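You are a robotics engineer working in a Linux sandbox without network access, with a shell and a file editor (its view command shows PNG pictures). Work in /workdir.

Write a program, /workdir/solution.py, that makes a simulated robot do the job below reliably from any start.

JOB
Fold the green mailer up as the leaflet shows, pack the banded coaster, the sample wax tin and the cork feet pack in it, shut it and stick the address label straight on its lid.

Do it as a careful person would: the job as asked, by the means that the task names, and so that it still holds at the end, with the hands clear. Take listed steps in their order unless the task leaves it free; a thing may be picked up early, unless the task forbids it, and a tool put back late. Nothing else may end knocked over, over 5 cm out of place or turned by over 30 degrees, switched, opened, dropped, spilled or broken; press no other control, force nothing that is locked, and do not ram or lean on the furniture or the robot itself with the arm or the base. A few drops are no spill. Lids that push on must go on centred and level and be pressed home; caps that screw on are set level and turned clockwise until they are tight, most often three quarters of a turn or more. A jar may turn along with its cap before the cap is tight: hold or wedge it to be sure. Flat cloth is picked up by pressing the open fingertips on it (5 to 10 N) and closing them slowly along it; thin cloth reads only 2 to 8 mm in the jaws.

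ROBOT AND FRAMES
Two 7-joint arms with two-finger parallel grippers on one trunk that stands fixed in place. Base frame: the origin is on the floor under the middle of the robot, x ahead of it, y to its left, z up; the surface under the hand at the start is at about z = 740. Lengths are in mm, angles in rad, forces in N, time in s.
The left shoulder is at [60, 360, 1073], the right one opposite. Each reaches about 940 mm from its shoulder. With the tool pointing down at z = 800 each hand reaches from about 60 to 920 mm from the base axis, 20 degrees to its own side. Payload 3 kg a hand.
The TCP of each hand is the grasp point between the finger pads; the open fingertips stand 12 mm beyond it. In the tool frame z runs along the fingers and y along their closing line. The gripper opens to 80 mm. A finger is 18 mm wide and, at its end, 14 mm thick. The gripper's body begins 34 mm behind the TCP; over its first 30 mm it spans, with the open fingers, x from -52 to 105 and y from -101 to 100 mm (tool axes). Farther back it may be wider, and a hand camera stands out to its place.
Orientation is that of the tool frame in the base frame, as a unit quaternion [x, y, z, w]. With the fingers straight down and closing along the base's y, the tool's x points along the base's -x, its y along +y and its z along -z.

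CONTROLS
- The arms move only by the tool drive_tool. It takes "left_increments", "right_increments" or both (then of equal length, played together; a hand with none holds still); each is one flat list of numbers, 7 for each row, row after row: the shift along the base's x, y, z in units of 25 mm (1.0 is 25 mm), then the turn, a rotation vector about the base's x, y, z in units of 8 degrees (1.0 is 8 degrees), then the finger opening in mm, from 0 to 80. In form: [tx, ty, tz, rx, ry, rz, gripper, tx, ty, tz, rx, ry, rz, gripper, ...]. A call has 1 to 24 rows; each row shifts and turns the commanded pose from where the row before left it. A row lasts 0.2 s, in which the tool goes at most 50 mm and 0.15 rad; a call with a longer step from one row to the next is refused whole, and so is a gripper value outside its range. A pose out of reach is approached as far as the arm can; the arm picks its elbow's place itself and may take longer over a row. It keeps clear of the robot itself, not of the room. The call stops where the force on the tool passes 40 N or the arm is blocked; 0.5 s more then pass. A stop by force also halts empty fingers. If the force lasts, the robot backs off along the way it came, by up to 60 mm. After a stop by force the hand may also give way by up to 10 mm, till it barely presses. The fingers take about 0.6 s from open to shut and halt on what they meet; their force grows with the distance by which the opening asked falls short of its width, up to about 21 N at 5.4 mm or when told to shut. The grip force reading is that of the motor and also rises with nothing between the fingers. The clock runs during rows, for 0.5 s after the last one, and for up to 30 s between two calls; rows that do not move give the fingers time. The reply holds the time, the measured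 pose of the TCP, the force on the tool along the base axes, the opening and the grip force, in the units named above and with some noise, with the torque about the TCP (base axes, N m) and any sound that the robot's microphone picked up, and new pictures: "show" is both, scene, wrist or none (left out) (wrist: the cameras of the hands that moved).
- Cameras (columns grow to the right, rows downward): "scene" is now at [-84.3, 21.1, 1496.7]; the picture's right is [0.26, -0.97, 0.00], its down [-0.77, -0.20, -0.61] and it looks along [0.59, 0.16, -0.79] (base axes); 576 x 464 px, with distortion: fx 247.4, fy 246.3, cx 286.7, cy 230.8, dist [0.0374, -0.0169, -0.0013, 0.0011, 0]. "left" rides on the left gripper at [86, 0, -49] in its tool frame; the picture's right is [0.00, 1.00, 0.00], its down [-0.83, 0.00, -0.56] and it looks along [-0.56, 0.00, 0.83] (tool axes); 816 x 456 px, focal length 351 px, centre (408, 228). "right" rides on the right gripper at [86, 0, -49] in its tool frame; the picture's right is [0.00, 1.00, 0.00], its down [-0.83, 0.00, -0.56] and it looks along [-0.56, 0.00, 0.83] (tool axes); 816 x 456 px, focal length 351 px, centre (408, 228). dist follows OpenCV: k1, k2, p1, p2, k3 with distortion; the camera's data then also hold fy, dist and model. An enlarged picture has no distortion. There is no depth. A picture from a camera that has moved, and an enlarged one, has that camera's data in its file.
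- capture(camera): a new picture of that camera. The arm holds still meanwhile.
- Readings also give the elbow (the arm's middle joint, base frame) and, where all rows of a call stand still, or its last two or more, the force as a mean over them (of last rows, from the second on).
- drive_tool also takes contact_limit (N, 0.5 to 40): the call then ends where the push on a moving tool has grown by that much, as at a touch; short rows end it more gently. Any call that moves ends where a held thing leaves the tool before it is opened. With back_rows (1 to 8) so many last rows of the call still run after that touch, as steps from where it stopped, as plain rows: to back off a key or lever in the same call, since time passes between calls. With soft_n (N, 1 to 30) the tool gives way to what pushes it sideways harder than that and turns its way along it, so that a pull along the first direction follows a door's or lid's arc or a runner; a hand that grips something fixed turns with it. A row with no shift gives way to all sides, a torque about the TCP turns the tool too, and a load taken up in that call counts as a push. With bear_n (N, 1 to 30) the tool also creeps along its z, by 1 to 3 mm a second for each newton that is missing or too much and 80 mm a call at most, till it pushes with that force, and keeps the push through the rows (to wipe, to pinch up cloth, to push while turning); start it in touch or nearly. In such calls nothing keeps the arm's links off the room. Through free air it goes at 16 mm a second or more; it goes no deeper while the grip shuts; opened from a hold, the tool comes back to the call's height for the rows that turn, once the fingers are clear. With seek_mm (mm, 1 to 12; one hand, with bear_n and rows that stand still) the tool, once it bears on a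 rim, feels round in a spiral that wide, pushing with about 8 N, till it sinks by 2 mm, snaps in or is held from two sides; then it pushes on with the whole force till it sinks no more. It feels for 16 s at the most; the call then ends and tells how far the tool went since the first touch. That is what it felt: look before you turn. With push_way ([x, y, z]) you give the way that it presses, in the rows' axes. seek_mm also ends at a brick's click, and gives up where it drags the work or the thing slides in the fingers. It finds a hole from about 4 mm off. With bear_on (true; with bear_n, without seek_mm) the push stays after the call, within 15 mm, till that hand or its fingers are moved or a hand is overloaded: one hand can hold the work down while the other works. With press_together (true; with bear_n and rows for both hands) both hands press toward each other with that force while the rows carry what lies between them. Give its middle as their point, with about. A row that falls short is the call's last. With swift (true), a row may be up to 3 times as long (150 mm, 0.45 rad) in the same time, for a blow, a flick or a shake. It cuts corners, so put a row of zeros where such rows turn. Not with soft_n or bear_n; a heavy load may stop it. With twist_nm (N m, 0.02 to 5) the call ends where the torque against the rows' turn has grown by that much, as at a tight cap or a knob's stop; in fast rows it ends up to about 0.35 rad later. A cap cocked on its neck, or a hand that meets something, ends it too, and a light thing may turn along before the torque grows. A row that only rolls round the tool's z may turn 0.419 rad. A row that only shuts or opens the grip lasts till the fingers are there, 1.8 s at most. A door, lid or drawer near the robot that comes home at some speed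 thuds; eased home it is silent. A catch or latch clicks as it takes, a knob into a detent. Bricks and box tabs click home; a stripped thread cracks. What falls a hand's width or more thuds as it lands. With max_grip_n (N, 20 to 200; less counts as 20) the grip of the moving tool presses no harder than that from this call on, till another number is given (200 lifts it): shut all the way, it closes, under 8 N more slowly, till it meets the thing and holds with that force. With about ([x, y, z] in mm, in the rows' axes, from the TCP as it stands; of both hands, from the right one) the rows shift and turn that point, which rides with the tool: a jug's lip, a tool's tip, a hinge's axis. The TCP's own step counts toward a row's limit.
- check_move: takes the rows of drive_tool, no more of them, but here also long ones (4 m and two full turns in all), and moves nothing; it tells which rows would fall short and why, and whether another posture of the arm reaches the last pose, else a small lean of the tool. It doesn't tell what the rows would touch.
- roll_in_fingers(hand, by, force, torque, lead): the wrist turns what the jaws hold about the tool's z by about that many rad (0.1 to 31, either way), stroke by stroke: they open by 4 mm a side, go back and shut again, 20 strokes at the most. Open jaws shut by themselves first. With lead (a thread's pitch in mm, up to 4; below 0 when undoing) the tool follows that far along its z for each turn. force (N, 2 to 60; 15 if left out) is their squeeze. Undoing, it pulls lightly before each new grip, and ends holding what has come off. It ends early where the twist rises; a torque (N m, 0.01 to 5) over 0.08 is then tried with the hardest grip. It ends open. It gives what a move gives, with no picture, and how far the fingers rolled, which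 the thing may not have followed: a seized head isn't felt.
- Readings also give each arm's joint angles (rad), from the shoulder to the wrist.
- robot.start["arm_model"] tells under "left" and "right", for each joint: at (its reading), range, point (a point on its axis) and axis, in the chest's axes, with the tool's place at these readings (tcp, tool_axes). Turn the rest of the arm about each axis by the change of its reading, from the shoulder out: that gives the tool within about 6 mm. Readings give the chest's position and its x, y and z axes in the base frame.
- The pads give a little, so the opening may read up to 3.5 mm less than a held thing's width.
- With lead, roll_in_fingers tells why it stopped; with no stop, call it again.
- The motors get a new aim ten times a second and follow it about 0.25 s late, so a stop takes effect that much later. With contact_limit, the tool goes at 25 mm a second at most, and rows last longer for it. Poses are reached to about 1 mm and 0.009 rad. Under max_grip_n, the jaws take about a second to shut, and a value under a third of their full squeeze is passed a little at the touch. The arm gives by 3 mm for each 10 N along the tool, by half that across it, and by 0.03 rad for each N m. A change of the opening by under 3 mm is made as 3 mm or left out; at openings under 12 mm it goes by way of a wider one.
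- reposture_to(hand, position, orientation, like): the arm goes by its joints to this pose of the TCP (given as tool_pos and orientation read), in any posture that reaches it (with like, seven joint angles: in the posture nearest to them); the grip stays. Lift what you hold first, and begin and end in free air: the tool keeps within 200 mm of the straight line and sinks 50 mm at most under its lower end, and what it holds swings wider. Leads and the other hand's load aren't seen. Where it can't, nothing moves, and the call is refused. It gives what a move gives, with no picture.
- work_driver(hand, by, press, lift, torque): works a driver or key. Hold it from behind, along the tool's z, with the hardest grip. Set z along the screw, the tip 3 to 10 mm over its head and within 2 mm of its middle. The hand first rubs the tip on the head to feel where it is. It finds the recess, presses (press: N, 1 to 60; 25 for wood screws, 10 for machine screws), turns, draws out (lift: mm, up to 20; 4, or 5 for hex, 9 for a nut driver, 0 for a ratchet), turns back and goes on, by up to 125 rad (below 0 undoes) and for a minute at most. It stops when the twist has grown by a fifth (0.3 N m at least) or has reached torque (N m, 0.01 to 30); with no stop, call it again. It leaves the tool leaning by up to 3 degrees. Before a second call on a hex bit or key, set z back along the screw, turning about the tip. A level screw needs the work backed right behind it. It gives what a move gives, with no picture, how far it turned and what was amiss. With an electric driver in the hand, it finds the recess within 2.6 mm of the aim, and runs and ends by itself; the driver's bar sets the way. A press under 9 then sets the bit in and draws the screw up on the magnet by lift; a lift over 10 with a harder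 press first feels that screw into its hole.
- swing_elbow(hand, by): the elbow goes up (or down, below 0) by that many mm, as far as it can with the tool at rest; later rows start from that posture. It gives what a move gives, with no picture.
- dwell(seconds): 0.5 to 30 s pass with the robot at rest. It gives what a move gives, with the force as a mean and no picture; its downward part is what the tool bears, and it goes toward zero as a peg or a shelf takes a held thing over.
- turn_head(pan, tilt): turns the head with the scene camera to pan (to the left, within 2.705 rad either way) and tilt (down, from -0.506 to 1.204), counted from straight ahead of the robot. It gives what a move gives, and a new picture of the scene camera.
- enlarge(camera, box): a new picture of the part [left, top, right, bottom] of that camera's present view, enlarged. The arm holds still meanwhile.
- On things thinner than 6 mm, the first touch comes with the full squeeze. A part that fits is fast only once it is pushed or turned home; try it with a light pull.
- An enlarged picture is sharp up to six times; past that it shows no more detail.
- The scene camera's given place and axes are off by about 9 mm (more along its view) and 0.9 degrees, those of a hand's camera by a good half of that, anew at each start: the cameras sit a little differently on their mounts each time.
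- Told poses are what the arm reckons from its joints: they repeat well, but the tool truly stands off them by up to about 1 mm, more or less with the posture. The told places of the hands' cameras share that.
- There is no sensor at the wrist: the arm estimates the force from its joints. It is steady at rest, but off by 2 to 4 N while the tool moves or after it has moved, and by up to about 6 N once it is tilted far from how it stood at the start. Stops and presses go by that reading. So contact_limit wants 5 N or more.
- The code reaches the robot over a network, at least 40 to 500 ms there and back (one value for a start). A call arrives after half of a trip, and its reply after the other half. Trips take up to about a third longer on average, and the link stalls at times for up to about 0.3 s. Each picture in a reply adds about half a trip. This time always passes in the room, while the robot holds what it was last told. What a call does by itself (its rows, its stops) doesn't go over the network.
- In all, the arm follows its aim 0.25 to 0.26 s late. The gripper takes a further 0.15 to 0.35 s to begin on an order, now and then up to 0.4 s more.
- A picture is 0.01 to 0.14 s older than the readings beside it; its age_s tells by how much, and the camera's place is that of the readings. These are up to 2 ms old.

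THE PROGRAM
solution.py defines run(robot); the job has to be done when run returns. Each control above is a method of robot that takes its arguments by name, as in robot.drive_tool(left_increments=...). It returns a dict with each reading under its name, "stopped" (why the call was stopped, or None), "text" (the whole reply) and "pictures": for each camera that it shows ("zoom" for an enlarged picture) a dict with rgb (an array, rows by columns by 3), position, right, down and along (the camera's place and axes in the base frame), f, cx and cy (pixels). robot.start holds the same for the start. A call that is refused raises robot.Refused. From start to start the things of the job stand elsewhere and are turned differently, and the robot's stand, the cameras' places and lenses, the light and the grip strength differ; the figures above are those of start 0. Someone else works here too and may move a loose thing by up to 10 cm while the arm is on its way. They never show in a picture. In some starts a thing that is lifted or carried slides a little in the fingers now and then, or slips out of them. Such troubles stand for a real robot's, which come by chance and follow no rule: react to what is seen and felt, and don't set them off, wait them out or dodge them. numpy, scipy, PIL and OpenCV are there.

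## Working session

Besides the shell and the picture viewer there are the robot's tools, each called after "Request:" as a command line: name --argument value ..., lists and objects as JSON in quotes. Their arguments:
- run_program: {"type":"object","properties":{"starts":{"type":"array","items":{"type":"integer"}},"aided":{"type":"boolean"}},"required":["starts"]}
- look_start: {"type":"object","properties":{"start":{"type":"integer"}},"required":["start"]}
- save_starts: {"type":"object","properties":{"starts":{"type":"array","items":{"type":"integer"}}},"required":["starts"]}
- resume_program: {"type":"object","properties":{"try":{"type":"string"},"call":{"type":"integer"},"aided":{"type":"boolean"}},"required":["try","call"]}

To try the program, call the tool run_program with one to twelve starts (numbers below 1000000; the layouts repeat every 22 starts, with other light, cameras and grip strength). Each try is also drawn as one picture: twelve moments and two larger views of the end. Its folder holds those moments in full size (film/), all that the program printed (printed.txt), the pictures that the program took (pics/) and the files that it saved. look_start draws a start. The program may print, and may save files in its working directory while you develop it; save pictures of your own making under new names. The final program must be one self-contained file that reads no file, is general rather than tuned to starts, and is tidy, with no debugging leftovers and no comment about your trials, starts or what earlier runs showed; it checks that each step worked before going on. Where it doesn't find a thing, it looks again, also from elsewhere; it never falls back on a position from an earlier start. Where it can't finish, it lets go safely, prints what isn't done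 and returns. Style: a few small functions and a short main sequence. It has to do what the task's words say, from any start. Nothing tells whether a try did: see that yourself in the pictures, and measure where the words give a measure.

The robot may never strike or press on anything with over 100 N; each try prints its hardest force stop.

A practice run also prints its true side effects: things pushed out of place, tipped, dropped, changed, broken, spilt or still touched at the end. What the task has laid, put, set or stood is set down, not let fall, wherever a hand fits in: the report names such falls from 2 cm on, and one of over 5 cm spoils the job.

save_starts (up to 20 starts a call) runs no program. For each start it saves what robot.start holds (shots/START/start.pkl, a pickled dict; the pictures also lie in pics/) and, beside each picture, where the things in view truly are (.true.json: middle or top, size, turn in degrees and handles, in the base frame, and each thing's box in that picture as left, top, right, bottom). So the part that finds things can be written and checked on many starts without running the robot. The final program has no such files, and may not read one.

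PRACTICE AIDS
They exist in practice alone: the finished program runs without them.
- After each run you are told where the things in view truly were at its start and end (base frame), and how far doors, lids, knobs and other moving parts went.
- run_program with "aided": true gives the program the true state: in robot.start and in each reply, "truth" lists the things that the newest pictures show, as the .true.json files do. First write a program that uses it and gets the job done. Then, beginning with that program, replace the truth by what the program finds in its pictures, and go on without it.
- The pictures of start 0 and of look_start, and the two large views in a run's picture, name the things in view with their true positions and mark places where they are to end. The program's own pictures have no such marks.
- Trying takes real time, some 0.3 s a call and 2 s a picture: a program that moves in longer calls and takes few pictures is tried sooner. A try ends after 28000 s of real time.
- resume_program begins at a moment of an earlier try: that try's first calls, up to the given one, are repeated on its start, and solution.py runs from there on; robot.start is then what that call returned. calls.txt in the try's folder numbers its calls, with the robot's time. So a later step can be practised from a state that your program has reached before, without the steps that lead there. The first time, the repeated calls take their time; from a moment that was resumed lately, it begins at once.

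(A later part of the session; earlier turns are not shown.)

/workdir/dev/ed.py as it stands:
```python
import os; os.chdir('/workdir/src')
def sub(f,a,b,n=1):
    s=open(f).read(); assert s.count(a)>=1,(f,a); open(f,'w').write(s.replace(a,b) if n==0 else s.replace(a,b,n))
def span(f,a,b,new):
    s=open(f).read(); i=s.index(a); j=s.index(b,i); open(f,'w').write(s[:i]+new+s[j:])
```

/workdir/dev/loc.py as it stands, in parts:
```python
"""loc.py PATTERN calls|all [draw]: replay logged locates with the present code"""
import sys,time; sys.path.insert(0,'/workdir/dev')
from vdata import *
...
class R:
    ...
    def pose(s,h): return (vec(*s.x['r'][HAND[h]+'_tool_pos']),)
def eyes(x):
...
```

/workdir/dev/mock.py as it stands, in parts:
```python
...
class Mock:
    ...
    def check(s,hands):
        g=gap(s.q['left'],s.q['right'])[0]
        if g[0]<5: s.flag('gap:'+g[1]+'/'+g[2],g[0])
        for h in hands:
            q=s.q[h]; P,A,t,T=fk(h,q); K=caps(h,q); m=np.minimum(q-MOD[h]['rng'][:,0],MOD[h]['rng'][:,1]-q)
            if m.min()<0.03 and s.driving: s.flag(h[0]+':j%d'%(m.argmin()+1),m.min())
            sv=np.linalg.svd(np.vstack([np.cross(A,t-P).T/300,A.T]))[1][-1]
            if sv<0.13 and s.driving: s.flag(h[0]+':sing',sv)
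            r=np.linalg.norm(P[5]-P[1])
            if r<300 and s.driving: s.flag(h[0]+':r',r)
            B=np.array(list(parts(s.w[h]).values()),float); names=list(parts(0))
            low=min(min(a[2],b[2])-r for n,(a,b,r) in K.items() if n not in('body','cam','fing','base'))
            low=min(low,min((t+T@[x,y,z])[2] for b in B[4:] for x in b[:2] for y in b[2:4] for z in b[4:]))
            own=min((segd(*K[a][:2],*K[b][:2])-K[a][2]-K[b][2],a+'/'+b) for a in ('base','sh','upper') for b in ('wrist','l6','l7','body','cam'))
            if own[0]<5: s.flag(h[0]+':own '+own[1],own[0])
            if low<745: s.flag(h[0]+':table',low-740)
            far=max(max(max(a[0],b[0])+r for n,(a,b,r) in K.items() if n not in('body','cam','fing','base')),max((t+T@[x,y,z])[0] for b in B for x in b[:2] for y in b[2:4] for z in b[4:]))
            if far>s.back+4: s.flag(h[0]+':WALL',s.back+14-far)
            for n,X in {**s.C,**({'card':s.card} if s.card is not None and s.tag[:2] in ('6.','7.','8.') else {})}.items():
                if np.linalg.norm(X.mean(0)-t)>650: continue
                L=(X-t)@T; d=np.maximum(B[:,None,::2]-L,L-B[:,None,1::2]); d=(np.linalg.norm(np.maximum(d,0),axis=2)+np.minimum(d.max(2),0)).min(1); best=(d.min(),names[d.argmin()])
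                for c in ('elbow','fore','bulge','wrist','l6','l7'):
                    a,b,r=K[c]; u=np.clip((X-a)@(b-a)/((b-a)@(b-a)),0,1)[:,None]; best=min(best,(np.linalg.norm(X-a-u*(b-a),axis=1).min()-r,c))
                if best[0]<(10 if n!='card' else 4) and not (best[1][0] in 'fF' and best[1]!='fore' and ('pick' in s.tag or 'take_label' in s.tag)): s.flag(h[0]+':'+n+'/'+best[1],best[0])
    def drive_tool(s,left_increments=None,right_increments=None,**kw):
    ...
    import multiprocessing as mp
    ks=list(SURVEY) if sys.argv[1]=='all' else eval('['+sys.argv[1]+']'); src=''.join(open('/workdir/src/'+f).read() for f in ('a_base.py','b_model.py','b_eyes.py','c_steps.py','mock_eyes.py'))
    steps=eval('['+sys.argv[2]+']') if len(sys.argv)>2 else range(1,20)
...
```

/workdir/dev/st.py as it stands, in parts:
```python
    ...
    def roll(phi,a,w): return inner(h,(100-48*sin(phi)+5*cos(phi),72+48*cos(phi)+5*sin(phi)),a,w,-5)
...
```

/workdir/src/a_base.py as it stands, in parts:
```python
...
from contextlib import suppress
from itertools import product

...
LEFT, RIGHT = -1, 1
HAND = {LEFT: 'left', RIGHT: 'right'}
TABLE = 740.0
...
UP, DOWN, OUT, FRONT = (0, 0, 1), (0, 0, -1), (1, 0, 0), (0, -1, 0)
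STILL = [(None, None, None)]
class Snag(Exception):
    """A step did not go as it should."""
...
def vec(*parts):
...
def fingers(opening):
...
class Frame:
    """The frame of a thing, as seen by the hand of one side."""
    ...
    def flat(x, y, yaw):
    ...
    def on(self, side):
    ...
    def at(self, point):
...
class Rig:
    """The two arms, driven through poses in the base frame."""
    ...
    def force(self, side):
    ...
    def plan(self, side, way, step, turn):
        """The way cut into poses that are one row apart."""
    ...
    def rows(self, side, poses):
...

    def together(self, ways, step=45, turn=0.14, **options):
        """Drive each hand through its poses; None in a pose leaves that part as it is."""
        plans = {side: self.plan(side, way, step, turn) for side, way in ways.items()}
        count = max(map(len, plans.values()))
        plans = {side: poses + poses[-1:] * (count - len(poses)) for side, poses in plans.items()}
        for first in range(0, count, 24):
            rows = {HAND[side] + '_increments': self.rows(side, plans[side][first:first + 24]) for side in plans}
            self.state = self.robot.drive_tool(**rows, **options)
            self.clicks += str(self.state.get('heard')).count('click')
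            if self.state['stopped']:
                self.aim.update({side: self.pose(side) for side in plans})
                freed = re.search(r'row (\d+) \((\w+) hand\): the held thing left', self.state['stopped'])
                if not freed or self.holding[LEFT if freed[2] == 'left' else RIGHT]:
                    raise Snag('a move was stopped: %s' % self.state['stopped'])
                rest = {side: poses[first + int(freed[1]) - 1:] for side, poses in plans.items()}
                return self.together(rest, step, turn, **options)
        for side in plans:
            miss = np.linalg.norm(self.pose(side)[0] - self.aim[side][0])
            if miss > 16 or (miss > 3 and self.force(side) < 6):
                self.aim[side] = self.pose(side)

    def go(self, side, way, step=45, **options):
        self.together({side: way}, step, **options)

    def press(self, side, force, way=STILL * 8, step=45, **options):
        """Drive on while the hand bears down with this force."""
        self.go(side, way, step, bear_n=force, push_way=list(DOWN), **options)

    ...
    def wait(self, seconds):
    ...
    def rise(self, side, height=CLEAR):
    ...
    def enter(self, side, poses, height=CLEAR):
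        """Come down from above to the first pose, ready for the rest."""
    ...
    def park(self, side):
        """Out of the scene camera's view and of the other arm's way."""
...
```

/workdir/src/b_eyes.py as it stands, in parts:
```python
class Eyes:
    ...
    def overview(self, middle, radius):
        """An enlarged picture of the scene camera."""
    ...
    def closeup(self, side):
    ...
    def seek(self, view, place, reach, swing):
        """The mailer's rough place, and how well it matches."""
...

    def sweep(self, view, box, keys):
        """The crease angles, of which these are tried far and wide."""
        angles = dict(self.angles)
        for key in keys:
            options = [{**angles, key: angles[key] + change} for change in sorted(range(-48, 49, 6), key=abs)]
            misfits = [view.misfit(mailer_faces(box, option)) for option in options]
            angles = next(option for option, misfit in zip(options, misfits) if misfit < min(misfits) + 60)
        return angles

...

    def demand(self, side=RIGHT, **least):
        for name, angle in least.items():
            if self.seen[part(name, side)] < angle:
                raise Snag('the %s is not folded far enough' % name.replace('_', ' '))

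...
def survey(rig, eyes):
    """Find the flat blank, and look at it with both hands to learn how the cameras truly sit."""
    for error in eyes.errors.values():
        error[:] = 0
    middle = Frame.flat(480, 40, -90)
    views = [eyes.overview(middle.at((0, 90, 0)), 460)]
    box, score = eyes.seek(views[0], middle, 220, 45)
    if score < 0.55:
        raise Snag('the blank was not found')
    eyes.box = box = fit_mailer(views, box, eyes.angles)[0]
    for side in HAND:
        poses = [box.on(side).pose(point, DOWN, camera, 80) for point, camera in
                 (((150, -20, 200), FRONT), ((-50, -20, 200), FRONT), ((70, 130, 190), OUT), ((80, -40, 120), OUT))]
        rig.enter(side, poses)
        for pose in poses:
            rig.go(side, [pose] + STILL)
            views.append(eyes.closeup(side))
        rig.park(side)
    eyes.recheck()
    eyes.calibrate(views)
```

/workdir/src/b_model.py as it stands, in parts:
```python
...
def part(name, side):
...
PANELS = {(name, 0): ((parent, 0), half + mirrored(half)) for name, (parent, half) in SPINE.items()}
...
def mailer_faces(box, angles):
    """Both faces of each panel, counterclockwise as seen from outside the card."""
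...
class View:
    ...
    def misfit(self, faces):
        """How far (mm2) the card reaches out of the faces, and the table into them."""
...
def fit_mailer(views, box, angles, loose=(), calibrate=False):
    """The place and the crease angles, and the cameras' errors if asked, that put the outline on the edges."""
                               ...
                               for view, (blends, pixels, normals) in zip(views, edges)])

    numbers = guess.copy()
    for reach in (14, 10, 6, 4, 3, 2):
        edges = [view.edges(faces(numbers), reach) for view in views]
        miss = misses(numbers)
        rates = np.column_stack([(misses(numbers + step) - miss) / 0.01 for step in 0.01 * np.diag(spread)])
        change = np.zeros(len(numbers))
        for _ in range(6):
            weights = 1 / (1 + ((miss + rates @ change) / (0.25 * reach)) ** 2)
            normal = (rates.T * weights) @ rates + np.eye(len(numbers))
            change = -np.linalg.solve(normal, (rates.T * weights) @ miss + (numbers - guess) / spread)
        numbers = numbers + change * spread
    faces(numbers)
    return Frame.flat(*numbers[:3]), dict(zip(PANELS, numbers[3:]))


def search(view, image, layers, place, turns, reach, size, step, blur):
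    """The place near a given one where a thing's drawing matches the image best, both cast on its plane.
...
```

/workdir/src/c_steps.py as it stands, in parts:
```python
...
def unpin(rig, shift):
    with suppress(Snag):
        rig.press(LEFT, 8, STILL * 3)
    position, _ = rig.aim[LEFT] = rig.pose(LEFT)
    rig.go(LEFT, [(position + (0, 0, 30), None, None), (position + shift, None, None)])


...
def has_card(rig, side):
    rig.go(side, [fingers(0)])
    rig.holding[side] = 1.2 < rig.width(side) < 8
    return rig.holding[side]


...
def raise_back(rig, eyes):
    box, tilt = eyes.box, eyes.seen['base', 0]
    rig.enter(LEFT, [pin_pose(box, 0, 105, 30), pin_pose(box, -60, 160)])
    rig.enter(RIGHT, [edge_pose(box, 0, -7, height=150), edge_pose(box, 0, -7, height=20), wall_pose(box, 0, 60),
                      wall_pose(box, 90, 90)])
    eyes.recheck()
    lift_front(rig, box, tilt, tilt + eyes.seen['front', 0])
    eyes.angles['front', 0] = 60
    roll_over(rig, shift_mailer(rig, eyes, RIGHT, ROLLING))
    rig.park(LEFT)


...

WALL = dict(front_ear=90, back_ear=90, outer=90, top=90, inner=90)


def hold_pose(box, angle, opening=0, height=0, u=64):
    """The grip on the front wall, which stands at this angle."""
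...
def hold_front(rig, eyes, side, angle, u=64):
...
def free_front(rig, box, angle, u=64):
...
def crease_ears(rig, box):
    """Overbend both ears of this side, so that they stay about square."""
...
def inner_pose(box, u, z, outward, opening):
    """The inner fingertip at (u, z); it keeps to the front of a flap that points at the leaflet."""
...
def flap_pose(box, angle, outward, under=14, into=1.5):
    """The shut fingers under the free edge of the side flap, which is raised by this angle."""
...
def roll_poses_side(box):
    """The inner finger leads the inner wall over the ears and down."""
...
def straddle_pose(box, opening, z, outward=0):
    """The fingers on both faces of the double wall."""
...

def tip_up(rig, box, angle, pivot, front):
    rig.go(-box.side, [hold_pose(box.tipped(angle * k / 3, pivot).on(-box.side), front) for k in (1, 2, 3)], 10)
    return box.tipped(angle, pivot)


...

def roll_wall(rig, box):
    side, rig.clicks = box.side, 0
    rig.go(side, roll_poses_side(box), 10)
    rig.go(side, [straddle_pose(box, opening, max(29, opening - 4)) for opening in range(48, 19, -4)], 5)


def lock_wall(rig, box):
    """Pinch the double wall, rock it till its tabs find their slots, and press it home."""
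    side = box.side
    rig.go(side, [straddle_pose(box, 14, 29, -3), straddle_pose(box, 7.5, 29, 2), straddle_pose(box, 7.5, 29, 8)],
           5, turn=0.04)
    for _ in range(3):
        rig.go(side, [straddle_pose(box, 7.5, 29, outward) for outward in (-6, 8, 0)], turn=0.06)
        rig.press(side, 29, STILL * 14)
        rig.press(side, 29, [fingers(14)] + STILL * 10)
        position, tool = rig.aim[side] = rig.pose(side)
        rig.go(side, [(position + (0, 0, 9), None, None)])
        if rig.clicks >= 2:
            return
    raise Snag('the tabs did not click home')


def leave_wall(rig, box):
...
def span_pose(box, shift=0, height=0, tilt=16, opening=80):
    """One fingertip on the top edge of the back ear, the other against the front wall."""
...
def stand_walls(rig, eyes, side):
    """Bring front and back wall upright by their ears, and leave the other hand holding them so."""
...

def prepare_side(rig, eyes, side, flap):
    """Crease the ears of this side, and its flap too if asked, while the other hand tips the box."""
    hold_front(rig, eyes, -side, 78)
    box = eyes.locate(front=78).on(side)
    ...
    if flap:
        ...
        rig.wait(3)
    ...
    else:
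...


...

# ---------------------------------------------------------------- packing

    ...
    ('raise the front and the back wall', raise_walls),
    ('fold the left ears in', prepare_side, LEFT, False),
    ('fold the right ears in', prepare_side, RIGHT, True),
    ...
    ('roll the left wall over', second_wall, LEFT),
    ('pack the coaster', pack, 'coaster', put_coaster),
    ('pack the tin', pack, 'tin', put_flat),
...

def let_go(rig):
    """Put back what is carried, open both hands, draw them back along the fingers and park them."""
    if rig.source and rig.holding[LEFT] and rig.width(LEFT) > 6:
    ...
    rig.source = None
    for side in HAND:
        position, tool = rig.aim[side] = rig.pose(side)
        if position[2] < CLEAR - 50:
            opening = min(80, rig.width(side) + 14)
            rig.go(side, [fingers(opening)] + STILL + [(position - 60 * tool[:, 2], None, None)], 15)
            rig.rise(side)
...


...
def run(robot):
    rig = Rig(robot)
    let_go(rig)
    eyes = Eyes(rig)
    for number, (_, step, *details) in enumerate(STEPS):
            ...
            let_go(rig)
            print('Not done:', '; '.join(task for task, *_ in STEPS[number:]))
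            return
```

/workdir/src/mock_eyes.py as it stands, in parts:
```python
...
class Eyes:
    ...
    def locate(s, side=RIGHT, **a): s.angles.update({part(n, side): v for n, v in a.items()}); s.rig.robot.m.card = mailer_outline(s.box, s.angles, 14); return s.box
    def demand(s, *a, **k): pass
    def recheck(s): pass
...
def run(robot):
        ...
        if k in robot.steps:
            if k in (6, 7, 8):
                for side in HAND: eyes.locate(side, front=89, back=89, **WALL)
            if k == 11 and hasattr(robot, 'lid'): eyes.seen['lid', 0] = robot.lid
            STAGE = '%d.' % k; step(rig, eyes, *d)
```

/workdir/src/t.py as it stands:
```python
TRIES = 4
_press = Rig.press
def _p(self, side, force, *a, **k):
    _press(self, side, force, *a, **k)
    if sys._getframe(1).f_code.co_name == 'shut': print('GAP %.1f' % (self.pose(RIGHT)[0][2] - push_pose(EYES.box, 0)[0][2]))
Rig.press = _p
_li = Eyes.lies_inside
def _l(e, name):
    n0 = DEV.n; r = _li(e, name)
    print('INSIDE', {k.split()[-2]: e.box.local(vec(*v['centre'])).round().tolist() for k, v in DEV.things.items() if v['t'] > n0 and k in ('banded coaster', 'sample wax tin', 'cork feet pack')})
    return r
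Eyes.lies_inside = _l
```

```bash
cd /workdir; cp -r src src_bak5; cat > /tmp/e.py <<'EOF'
import sys; sys.path.insert(0,'/workdir/dev')
from ed import *
A,E,C='a_base.py','b_eyes.py','c_steps.py'
span(A,"    def together(self","    def go(self",'''    def drive(self, rows, jolts=0, **options):
        """One call; the rest of its rows still run after so many stops by force."""
        self.state = self.robot.drive_tool(**rows, **options)
        self.clicks += str(self.state.get('heard')).count('click')
        jolt = re.search(r'row (\\d+) .* the force on the tool', self.state['stopped'] or '')
        if jolt and jolts:
            self.drive({name: part[7 * (int(jolt[1]) - 1):] for name, part in rows.items()}, jolts - 1, **options)

    def together(self, ways, step=45, turn=0.14, **options):
        """Drive each hand through its poses; None in a pose leaves that part as it is."""
        plans = {side: self.plan(side, way, step, turn) for side, way in ways.items()}
        count = max(map(len, plans.values()))
        plans = {side: poses + poses[-1:] * (count - len(poses)) for side, poses in plans.items()}
        for first in range(0, count, 24):
            self.drive({HAND[side] + '_increments': self.rows(side, poses[first:first + 24])
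                        for side, poses in plans.items()}, **options)
            if self.state['stopped']:
                self.aim.update({side: self.pose(side) for side in plans})
                freed = re.search(r'row (\\d+) \\((\\w+) hand\\): the held thing left', self.state['stopped'])
                if not freed or self.holding[LEFT if freed[2] == 'left' else RIGHT]:
                    raise Snag('a move was stopped: %s' % self.state['stopped'])
                rest = {side: poses[first + int(freed[1]) - 1:] for side, poses in plans.items()}
                return self.together(rest, step, turn, **options)
        for side in plans:
            miss = np.linalg.norm(self.pose(side)[0] - self.aim[side][0])
            if miss > 16 or (miss > 3 and self.force(side) < 6):
                self.aim[side] = self.pose(side)

''')
sub(A,"self.go(side, way, step, bear_n=force, push_way=list(DOWN), **options)","self.go(side, way, step, jolts=2, bear_n=force, push_way=list(DOWN), **options)")
sub(C,'''    with suppress(Snag):
        rig.press(LEFT, 8, STILL * 3)
''','''    rig.press(LEFT, 8, STILL * 3)
''')
sub(C,'''    rig.go(side, [fingers(0)])
    rig.holding[side] = 1.2''','''    rig.go(side, [fingers(0)], jolts=1)
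    rig.holding[side] = 1.2''')
sub(C,"    for _ in range(3):\n        rig.go(side, [straddle_pose(box, 7.5, 29, outward)","    for _ in range(6):\n        rig.go(side, [straddle_pose(box, 7.5, 29, outward)")
sub(C,"for outward in (-6, 8, 0)], turn=0.06)","for outward in (-6, 8, 0)], turn=0.06, jolts=2)")

span(E,"    def sweep(self","    def demand(self",'''    def sweep(self, view, box):
        """Crease angles that explain the picture better; the crease that gains the most goes first."""
        def cost(angles):
            change = sum(abs(angles[key] - self.angles[key]) for key in PANELS)
            return view.misfit(mailer_faces(box, angles)) + 3 * change

        best = self.angles
        for _ in range(6):
            options = [best] + [{**best, key: angle} for key in PANELS for angle in range(-12, 121, 12)]
            options = [min(options, key=cost)]
            options += [{**options[0], key: angle + change} for key, angle in options[0].items() for change in (-4, 4)]
            last, best = best, min(options, key=cost)
            if best == last:
                break
        return best

    def locate(self, side=RIGHT, **angles):
        """Measure the mailer anew; the angles are those expected of the creases that were worked."""
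        angles = {part(name, side): angle for name, angle in angles.items()}
        self.angles.update(angles)
        views = [self.overview(self.box.at((0, 70, 30)), 330)]
        views += [self.closeup(hand) for hand in HAND if self.rig.pose(hand)[0][2] < 1000]
        fits, guess = [], (self.box, self.angles)
        for stage in range(4):
            fit = fit_mailer(views, *guess, angles)
            fits += [(views[0].misfit(mailer_faces(*option)) + bias, option) for option, bias in ((fit, 0), (guess, 200))]
            misfit, (box, fitted) = min(fits, key=lambda item: item[0])
            if misfit < 300 or stage == 3:
                break
            if stage == 1:
                guess = self.seek(views[0], self.seek(views[0], box, 130, 30)[0], 30, 5)[0], self.angles
            else:
                box = fit[0] if stage else box
                guess = box, self.sweep(views[0], box)
        self.box, self.seen = box, fitted
        self.angles.update({key: fitted[key] for key in angles if angles[key] not in (0, 90)})
        if misfit > 3000:
            raise Snag('the mailer does not look as it should')
        return box

''')
EOF
python3 /tmp/e.py; OMP_NUM_THREADS=1 python3 dev/loc.py 135_start132,135_start139,133_start119,133_start117 196,249,277,286,181,190,129,220,82,85 draw
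```

```text
135_start132 @196 first_wall 5.0s mis 0 d 0.9  
135_start132 @249 second_wall 3.6s mis 1 d 0.5  
135_start132 @277  5.1s mis 6 d 1.0 LOW=7  
135_start132 @286 second_wall/hold_front 8.4s mis 0 d 0.9 LOW=6  
135_start139 @129 prepare_side 0.2s mis 0 d 0.8  
135_start139 @181 first_wall 5.2s mis 8 d 2.0 L=-12 RWT0(-8)  
135_start139 @190 first_wall 3.7s mis 79 d 1.5 ROW86(95)  
133_start119 @129 prepare_side 5.7s mis 10 d 1.2 FW=59 LFE=87 LBE=16  
133_start119 @220 first_wall 5.4s mis 0 d 1.7  
133_start119 @249 first_wall 0.2s mis 0 d 0.3 RWT=90 RIW=90  
133_start117 @82  14.9s mis 931 d 1.1 FW=48 LWT=12  
133_start117 @85  18.1s mis 809 d 1.0 FW=48 RWT=12  
```

View /workdir/pics/sheet.png

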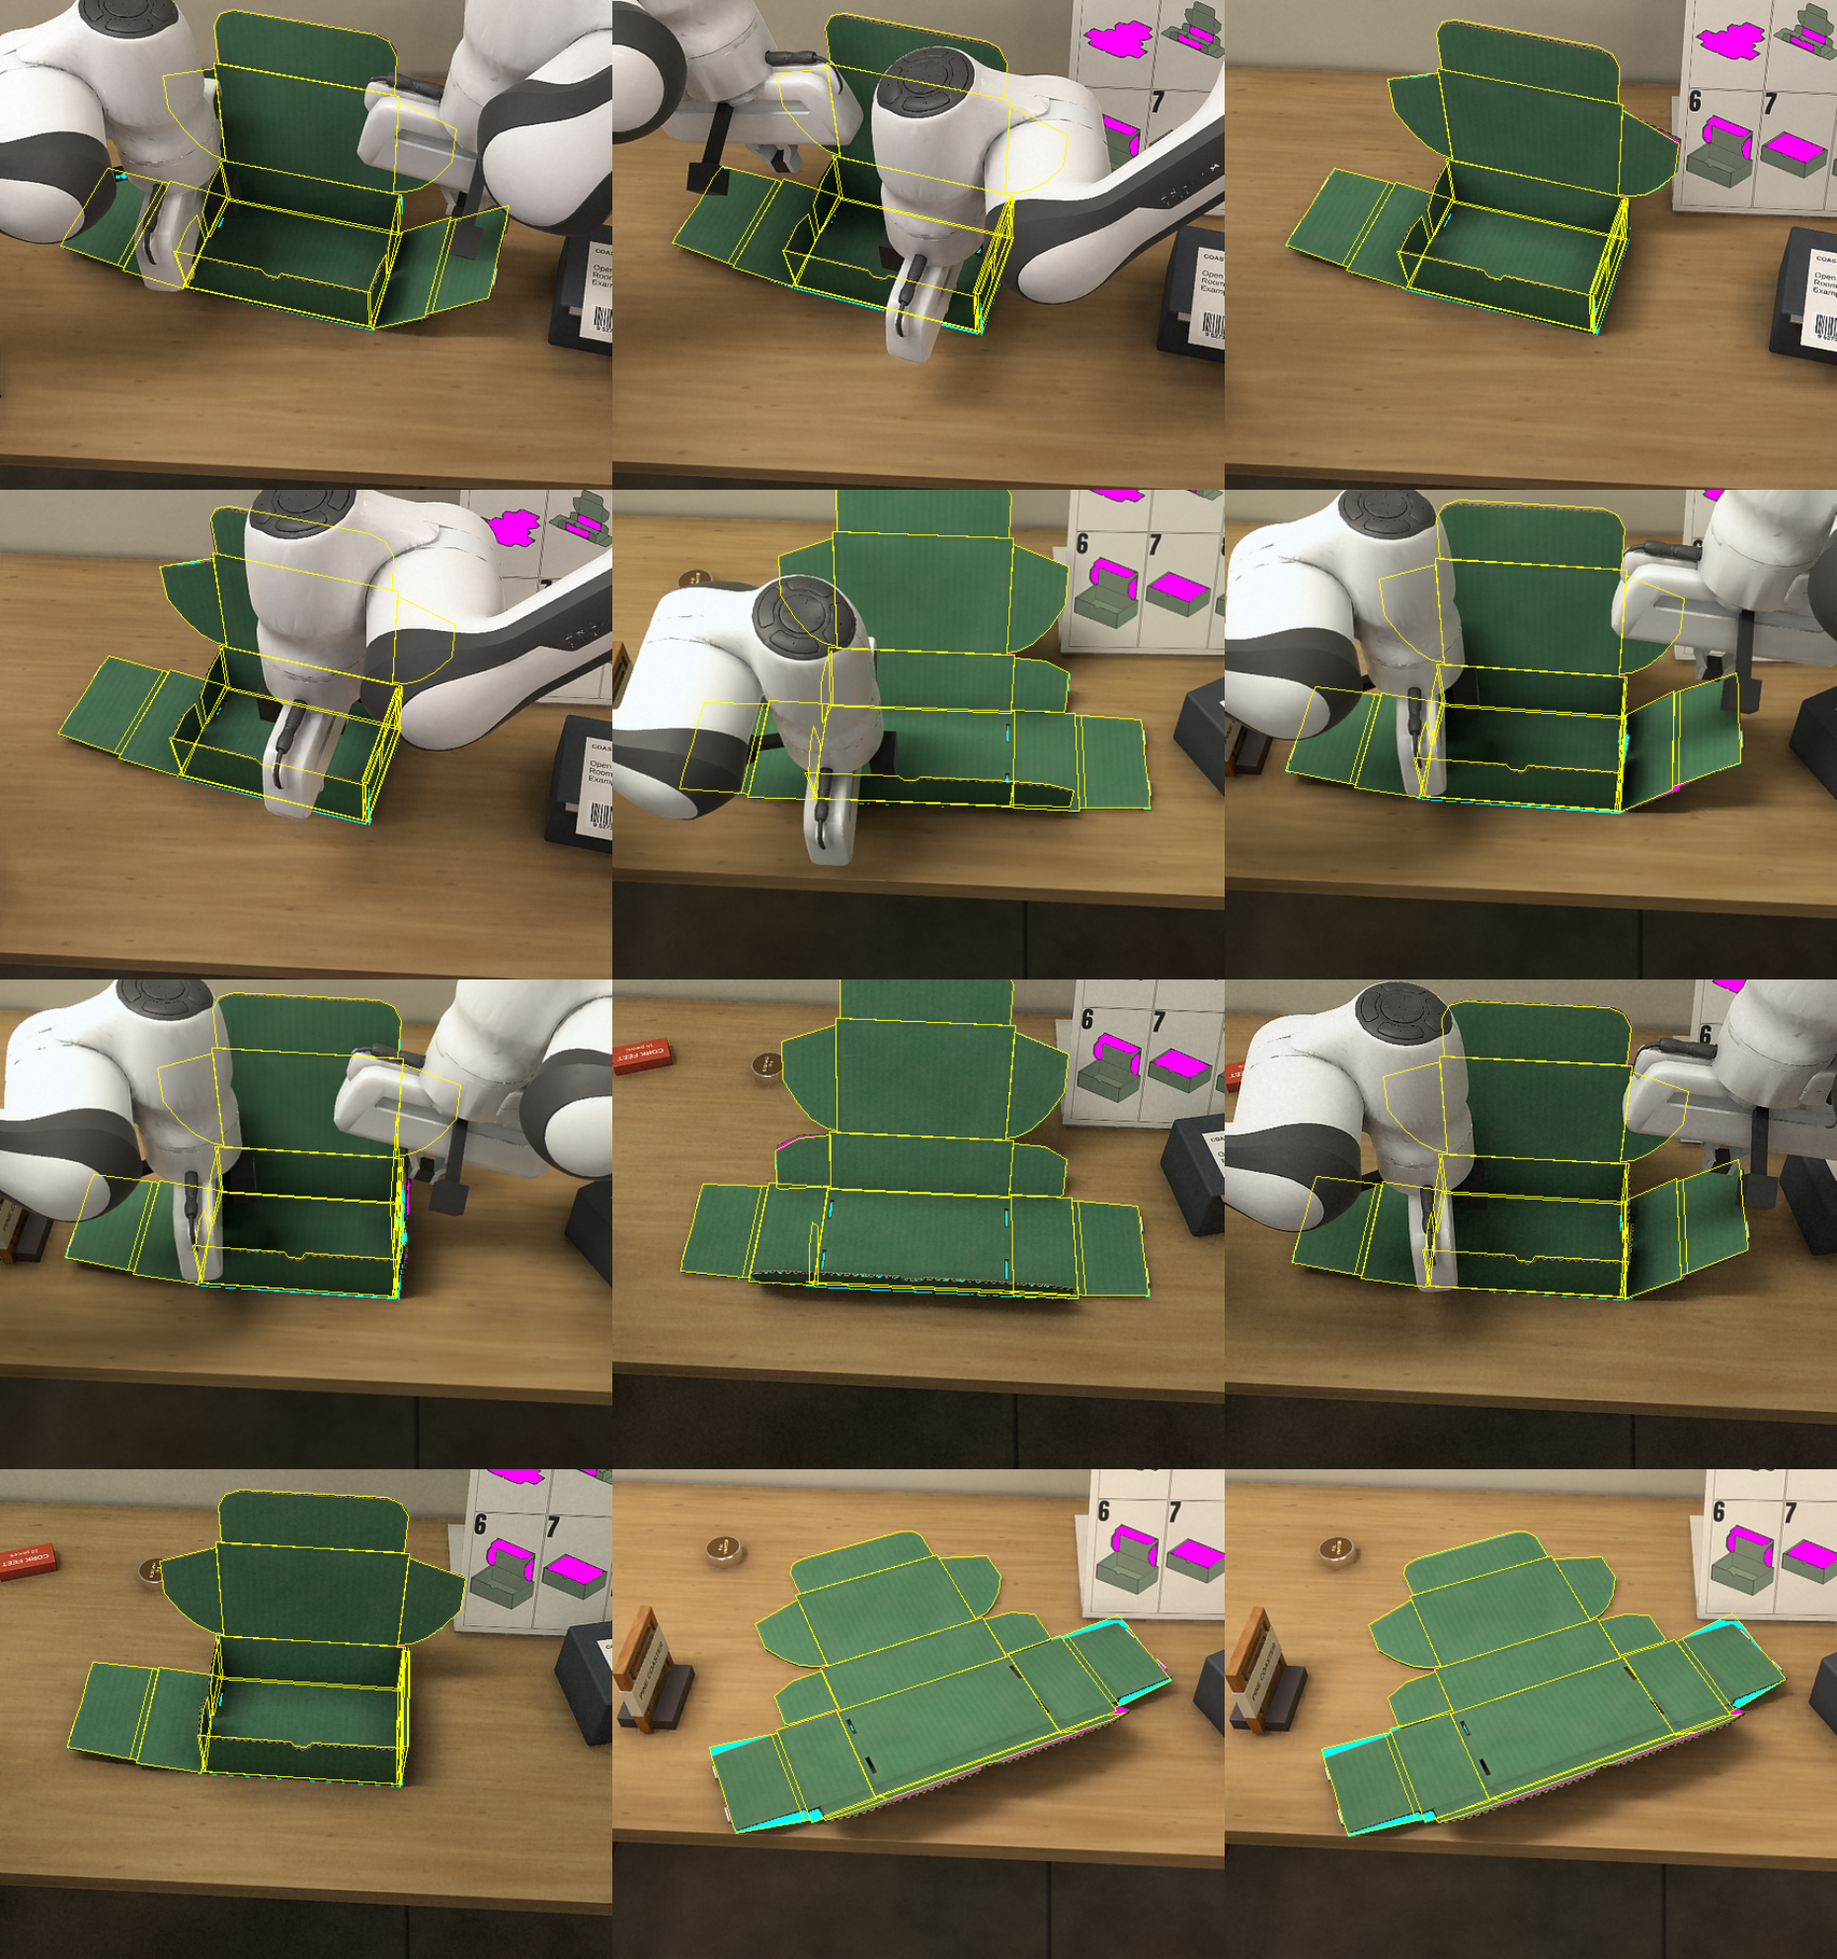

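```bash
cd /workdir; cat > /tmp/e.py <<'EOF'
import sys; sys.path.insert(0,'/workdir/dev')
from ed import *
A,E,C='a_base.py','b_eyes.py','c_steps.py'
span(E,"    def sweep(self","    def locate(self",'''    def sweep(self, view, box):
        """Crease angles that explain the picture better, found by changing one crease after another."""
        @lru_cache(None)
        def cost(angles):
            return view.misfit(mailer_faces(box, dict(zip(PANELS, angles)))) + 3 * abs(angles - start).sum()

        def bent(angles, k):
            for options in (range(-12, 121, 12), None):
                options = options or angles[k] + vec(-4, 4)
                angles = min([angles] + [(*angles[:k], angle, *angles[k + 1:]) for angle in options], key=cost)
            return angles

        start = vec(*self.angles.values())
        beam = [tuple(start)]
        for _ in range(5):
            last, beam = beam, sorted({bent(angles, k) for angles in beam for k in range(len(start))}, key=cost)[:3]
            if beam == last or view.misfit(mailer_faces(box, dict(zip(PANELS, beam[0])))) < 200:
                break
        return dict(zip(PANELS, beam[0]))

''')
sub(A,"from itertools import product","from functools import lru_cache\nfrom itertools import product")
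EOF
python3 /tmp/e.py; OMP_NUM_THREADS=1 python3 dev/loc.py 135_start132,135_start139,133_start119,133_start117 196,249,277,286,181,190,129,220,82,85; python3 - <<'EOF'
import sys; sys.path.insert(0,'/workdir/dev')
from vdata import *
for x in views('133_start117'):
    if x['call']==82: print({k:(v.get('now'),v.get('tilt')) for k,v in x['things'].items() if 'now' in v or k=='green mailer'})
EOF
```

```text
135_start132 @196 first_wall 5.8s mis 0 d 1.0  
135_start132 @249 second_wall 1.8s mis 1 d 0.5  
135_start132 @277  1.8s mis 4 d 1.6 LOW=7  
135_start132 @286 second_wall/hold_front 1.8s mis 0 d 1.0 LOW=6  
135_start139 @129 prepare_side 0.2s mis 0 d 0.8  
135_start139 @181 first_wall 5.6s mis 0 d 1.6 L=-12  
135_start139 @190 first_wall 1.9s mis 89 d 1.1 ROW86(95)  
133_start119 @129 prepare_side 1.7s mis 10 d 1.0 FW=59 LFE=87 LBE=16  
133_start119 @220 first_wall 5.5s mis 0 d 1.7  
133_start119 @249 first_wall 0.2s mis 0 d 0.3 RWT=90 RIW=90  
133_start117 @82  34.7s mis 641 d 1.1 B=20  
133_start117 @85  38.9s mis 645 d 1.0 B=20  
{'green mailer': (None, 12)}
```

```bash
cd /workdir; cat > /tmp/e.py <<'EOF'
import sys; sys.path.insert(0,'/workdir/dev')
from ed import *
A,E,C='a_base.py','b_eyes.py','c_steps.py'
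span(E,"        def bent(","        start = vec",'''        def bent(angles, k):
            def best(options):
                return min(((*angles[:k], angle, *angles[k + 1:]) for angle in options), key=cost)

            return best(best([angles[k], *range(-12, 121, 12)])[k] + vec(0, -4, 4))

''')
sub(E,"        self.angles.update({key: fitted[key] for key in angles if angles[key] not in (0, 90)})\n",
'''        changed = [key for key in PANELS if len(views) == 1 and abs(fitted[key] - self.angles[key]) > 10]
        self.angles.update({key: fitted[key] for key in changed + [key for key in angles if angles[key] % 90]})
''')
sub(E,'''    for error in eyes.errors.values():
        error[:] = 0
''','''    for side in HAND:
        rig.park(side)
    for error in eyes.errors.values():
        error[:] = 0
''')
sub(C,"    eyes.angles['front', 0] = 60\n","    eyes.angles.update({('base', 0): 0, ('front', 0): 60})\n")
sub(C,"WALL = dict(front_ear=90, back_ear=90, outer=90, top=90, inner=90)\n","WALL = dict(front_ear=90, back_ear=90, outer=90, top=90, inner=90)\nHEEL = -104.7\n")
span(C,"def tip_up(","def roll_wall(",'''def tip_up(rig, box, tilt, front, pivot=HEEL):
    """The hand that holds the front wall tips the box toward itself."""
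    rig.go(-box.side, [hold_pose(box.tipped(tilt * k / 3, pivot).on(-box.side), front) for k in (1, 2, 3)], 10)
    return box.tipped(tilt, pivot)


def lift_flap(rig, box, tilt, front):
    """Tip the box, get under the flat side flap and raise it while the box is set down again."""
    side, tipped = box.side, tip_up(rig, box, tilt, front)
    stages = list(zip(tilt * vec(1, 1, 0.75, 0.4, 0, 0, 0, 0), (0, 12, 28, 46, 65, 76, 84, 91)))
    poses = [flap_pose(box.tipped(now, HEEL), angle, now + (15 if angle else 12), 16, 3) for now, angle in stages]
    beside = [flap_pose(tipped, 0, tilt + 8, -70, -10), flap_pose(tipped, 0, tilt + 8, 24, -12)]
    rig.enter(side, beside + poses + roll_poses_side(box))
    rig.go(side, beside[1:], 20)
    for (now, _), pose in zip(stages, poses):
        rig.together({side: [pose], -side: [hold_pose(box.tipped(now, HEEL).on(-side), front)]}, 8)


def push_flap(rig, box, angle):
    """Push the side flap upright from the angle at which it rests."""
    side, rest = box.side, min(50, angle - 2)
    beside = [flap_pose(box, rest, 8, -60, -16), flap_pose(box, rest, 8, 14, -14)]
    way = [flap_pose(box, angle, min(15, angle / 4.5)) for angle in (rest, rest / 2 + 30, 60, 70, 77, 84, 90)]
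    rig.enter(side, beside + way + roll_poses_side(box), TABLE + 180)
    rig.go(side, beside[1:], 20)
    rig.go(side, way, 10)


''')
span(C,"def prepare_side(","# ---------------------------------------------------------------- packing",'''def leave_front(rig, box):
    """The hand that holds the front wall sets the box down and lets go; both hands leave."""
    holder = box.on(-box.side)
    rig.go(holder.side, [hold_pose(holder, 88), hold_pose(holder, 78)], 10)
    free_front(rig, holder, 78)
    rig.park(box.side)
    rig.park(holder.side)


def fold_ears(rig, eyes, side, pivot):
    hold_front(rig, eyes, -side, 78)
    box = eyes.locate(front=78).on(side)
    crease_ears(rig, tip_up(rig, box, 22, 88, pivot))
    rig.rise(side)
    leave_front(rig, box)
    eyes.locate(side, front=65, front_ear=87, back_ear=87)
    eyes.demand(side, front_ear=65, back_ear=65)


def crease_flap(rig, eyes, side):
    if eyes.seen['outer', side] < 28:
        hold_front(rig, eyes, -side, 78)
        box = eyes.locate(front=78).on(side)
        lift_flap(rig, box, 22, 88)
        rig.wait(3)
        rig.go(side, [inner_pose(box, u, z, 15, 0) for u, z in ((135, 120), (180, 105), (215, 160))], 20)
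        leave_front(rig, box)
    eyes.locate(side, front=65, outer=42)
    eyes.demand(side, outer=28)


def first_wall(rig, eyes, side):
    stand_walls(rig, eyes, side)
    box = eyes.locate(front=88, back=88).on(side)
    eyes.demand(front=76, back=76)
    push_flap(rig, box, eyes.seen['outer', side])
    rig.press(-side, 10, bear_on=True)
    box = eyes.locate(side, outer=88).on(side)
    eyes.demand(side, outer=75)
    roll_wall(rig, box)
    rig.aim[-side] = rig.pose(-side)
    rig.go(-side, [span_pose(box.on(-side), -6, 15), span_pose(box.on(-side), -20, 70)], 8)
    lock_wall(rig, box)
    leave_wall(rig, box)
    rig.park(-side)


def second_wall(rig, eyes, side):
    rest = eyes.seen['outer', side]
    hold_front(rig, eyes, -side, 87)
    box = eyes.locate().on(side)
    if rest < 28:
        lift_flap(rig, box, 26, 87)
    else:
        push_flap(rig, box, rest)
    box = eyes.locate(side, outer=90).on(side)
    eyes.demand(side, outer=75)
    roll_wall(rig, box)
    free_front(rig, box.on(-side), 87)
    lock_wall(rig, box)
    rig.park(-side)
    eyes.box = Frame.flat(*box.origin[:2], -90)
    rig.go(side, [straddle_pose(box, 8, 31)] + STILL + [straddle_pose(eyes.box.on(side), 8, 31)], 8)
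    leave_wall(rig, eyes.box.on(side))


def close_side(rig, eyes, side, roll):
    if eyes.seen['inner', side] < 24:
        roll(rig, eyes, side)
    eyes.locate(side, front=88, back=89, **WALL)
    eyes.demand(side, outer=80, inner=70)


''')
span(C,"    ('fold the left ears in'","    ('pack the coaster'",'''    ('fold the left ears in', fold_ears, LEFT, -172),
    ('fold the right ears in', fold_ears, RIGHT, HEEL),
    ('crease the right flap', crease_flap, RIGHT),
    ('roll the right wall over', close_side, RIGHT, first_wall),
    ('roll the left wall over', close_side, LEFT, second_wall),
''')
sub(C,'''    rig = Rig(robot)
    let_go(rig)
    eyes''','''    rig = Rig(robot)
    eyes''')
sub(C,'''            let_go(rig)
            print('Not done:\'''','''            with suppress(Snag, robot.Refused):
                let_go(rig)
            print('Not done:\'''')
sub('mock_eyes.py',"if k in (6, 7, 8):","if k in (7, 8, 9):")
sub('mock_eyes.py',"if k == 11 and","if k == 12 and")
sub('mock_eyes.py',"def demand(s, *a, **k): pass","def demand(s, side=RIGHT, **k): s.seen = dict(s.angles)")
sub('mock_eyes.py',"STAGE = '%d.' % k; step(rig, eyes, *d)","STAGE = '%d.' % k\n            try: step(rig, eyes, *d)\n            except Snag as e:\n                if 'go home' not in str(e): raise")
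sub('../dev/mock.py',"('6.','7.','8.')","('7.','8.','9.')")
EOF
python3 /tmp/e.py; ./mk.sh w.py t.py; ./mock.sh "0,1,5" 2,3,4,5,6,12,13,14 | cut -c1-1200
```

```text
L0  2.fold_ears/c_ears:15> l:r 282; 3.fold_ears/hold_front:2> l:r 274; 3.fold_ears/hold_front:4> l:r 288; 3.fold_ears/tip_up:2> l:r 278; 3.fold_ears/leave_front:4> l:r 272; 3.fold_ears/leave_front:6> l:r 279; 4.c_flap/hold_front:2> l:r 274; 4.c_flap/hold_front:4> l:r 288; 4.c_flap/lift_flap:2> l:r 278; 4.c_flap/lift_flap:7> r:leaf/body 9; 4.c_flap/lift_flap:9> l:r 278; 4.c_flap/leave_front:4> l:r 272; 4.c_flap/leave_front:6> l:r 279; 5.close_side/:1> l:r 264; 5.close_side/:4> r:leaf/body 1, r:leaf/Body 9; 5.close_side/:10> l:r 272; 5.close_side/:13> l:r 275; 6.close_side/:5> l:r 248, l:j4 0.03; 6.close_side/:10> l:r 287; 13.stick_label/over_mailer:3> l:j4 0.01, l:r 243; 13.stick_label/lay_label:2> l:MISS -19, l:j4 0.03, l:r 247; 13.stick_label/lay_label:3> l:MISS -79, l:j4 0.00, l:r 239, l:j6 0.03; 13.stick_label/lay_label:6> l:MISS -142, l:j4 0.00, l:r 239, gap:fing/body -21; 13.stick_label/lay_label:7> l:MISS -124, l:j1 0.00, l:sing 0.10, l:r 239, l:sink -329, l:swing -458
L1  2.fold_ears/c_ears:15> l:r 287; 3.fold_ears/hold_front:2> l:r 256; 3.fold_ears/hold_front:4> l:r 277; 3.fold_ears/tip_up:2> l:r 300, l:coas/cam 3; 3.fold_ears/leave_front:3> l:r 296; 3.fold_ears/leave_front:4> l:r 254; 3.fold_ears/leave_front:6> l:r 257; 4.c_flap/hold_front:2> l:r 256; 4.c_flap/hold_front:4> l:r 277; 4.c_flap/lift_flap:2> l:r 300, l:coas/cam 3; 4.c_flap/lift_flap:9> l:r 300, l:coas/cam 3; 4.c_flap/leave_front:3> l:r 296; 4.c_flap/leave_front:4> l:r 254; 4.c_flap/leave_front:6> l:r 257; 5.close_side/:1> r:j7 0.02, l:r 259; 5.close_side/:4> r:r 298; 5.close_side/:10> l:r 272; 5.close_side/:13> l:r 270; 13.stick_label/over_mailer:3>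 l:r 291; 13.stick_label/lay_label:3> l:r 282; 13.stick_label/lay_label:6> l:r 254; 13.stick_label/lay_label:7> l:j4 0.00, l:r 239
L5  3.fold_ears/c_ears:16> r:leaf/cam 10; 13.stick_label/take_label:7> l:swing -351, l:sink -166; 13.stick_label/take_label:8> l:sing 0.10; 13.stick_label/take_label:10> l:sing 0.11
```

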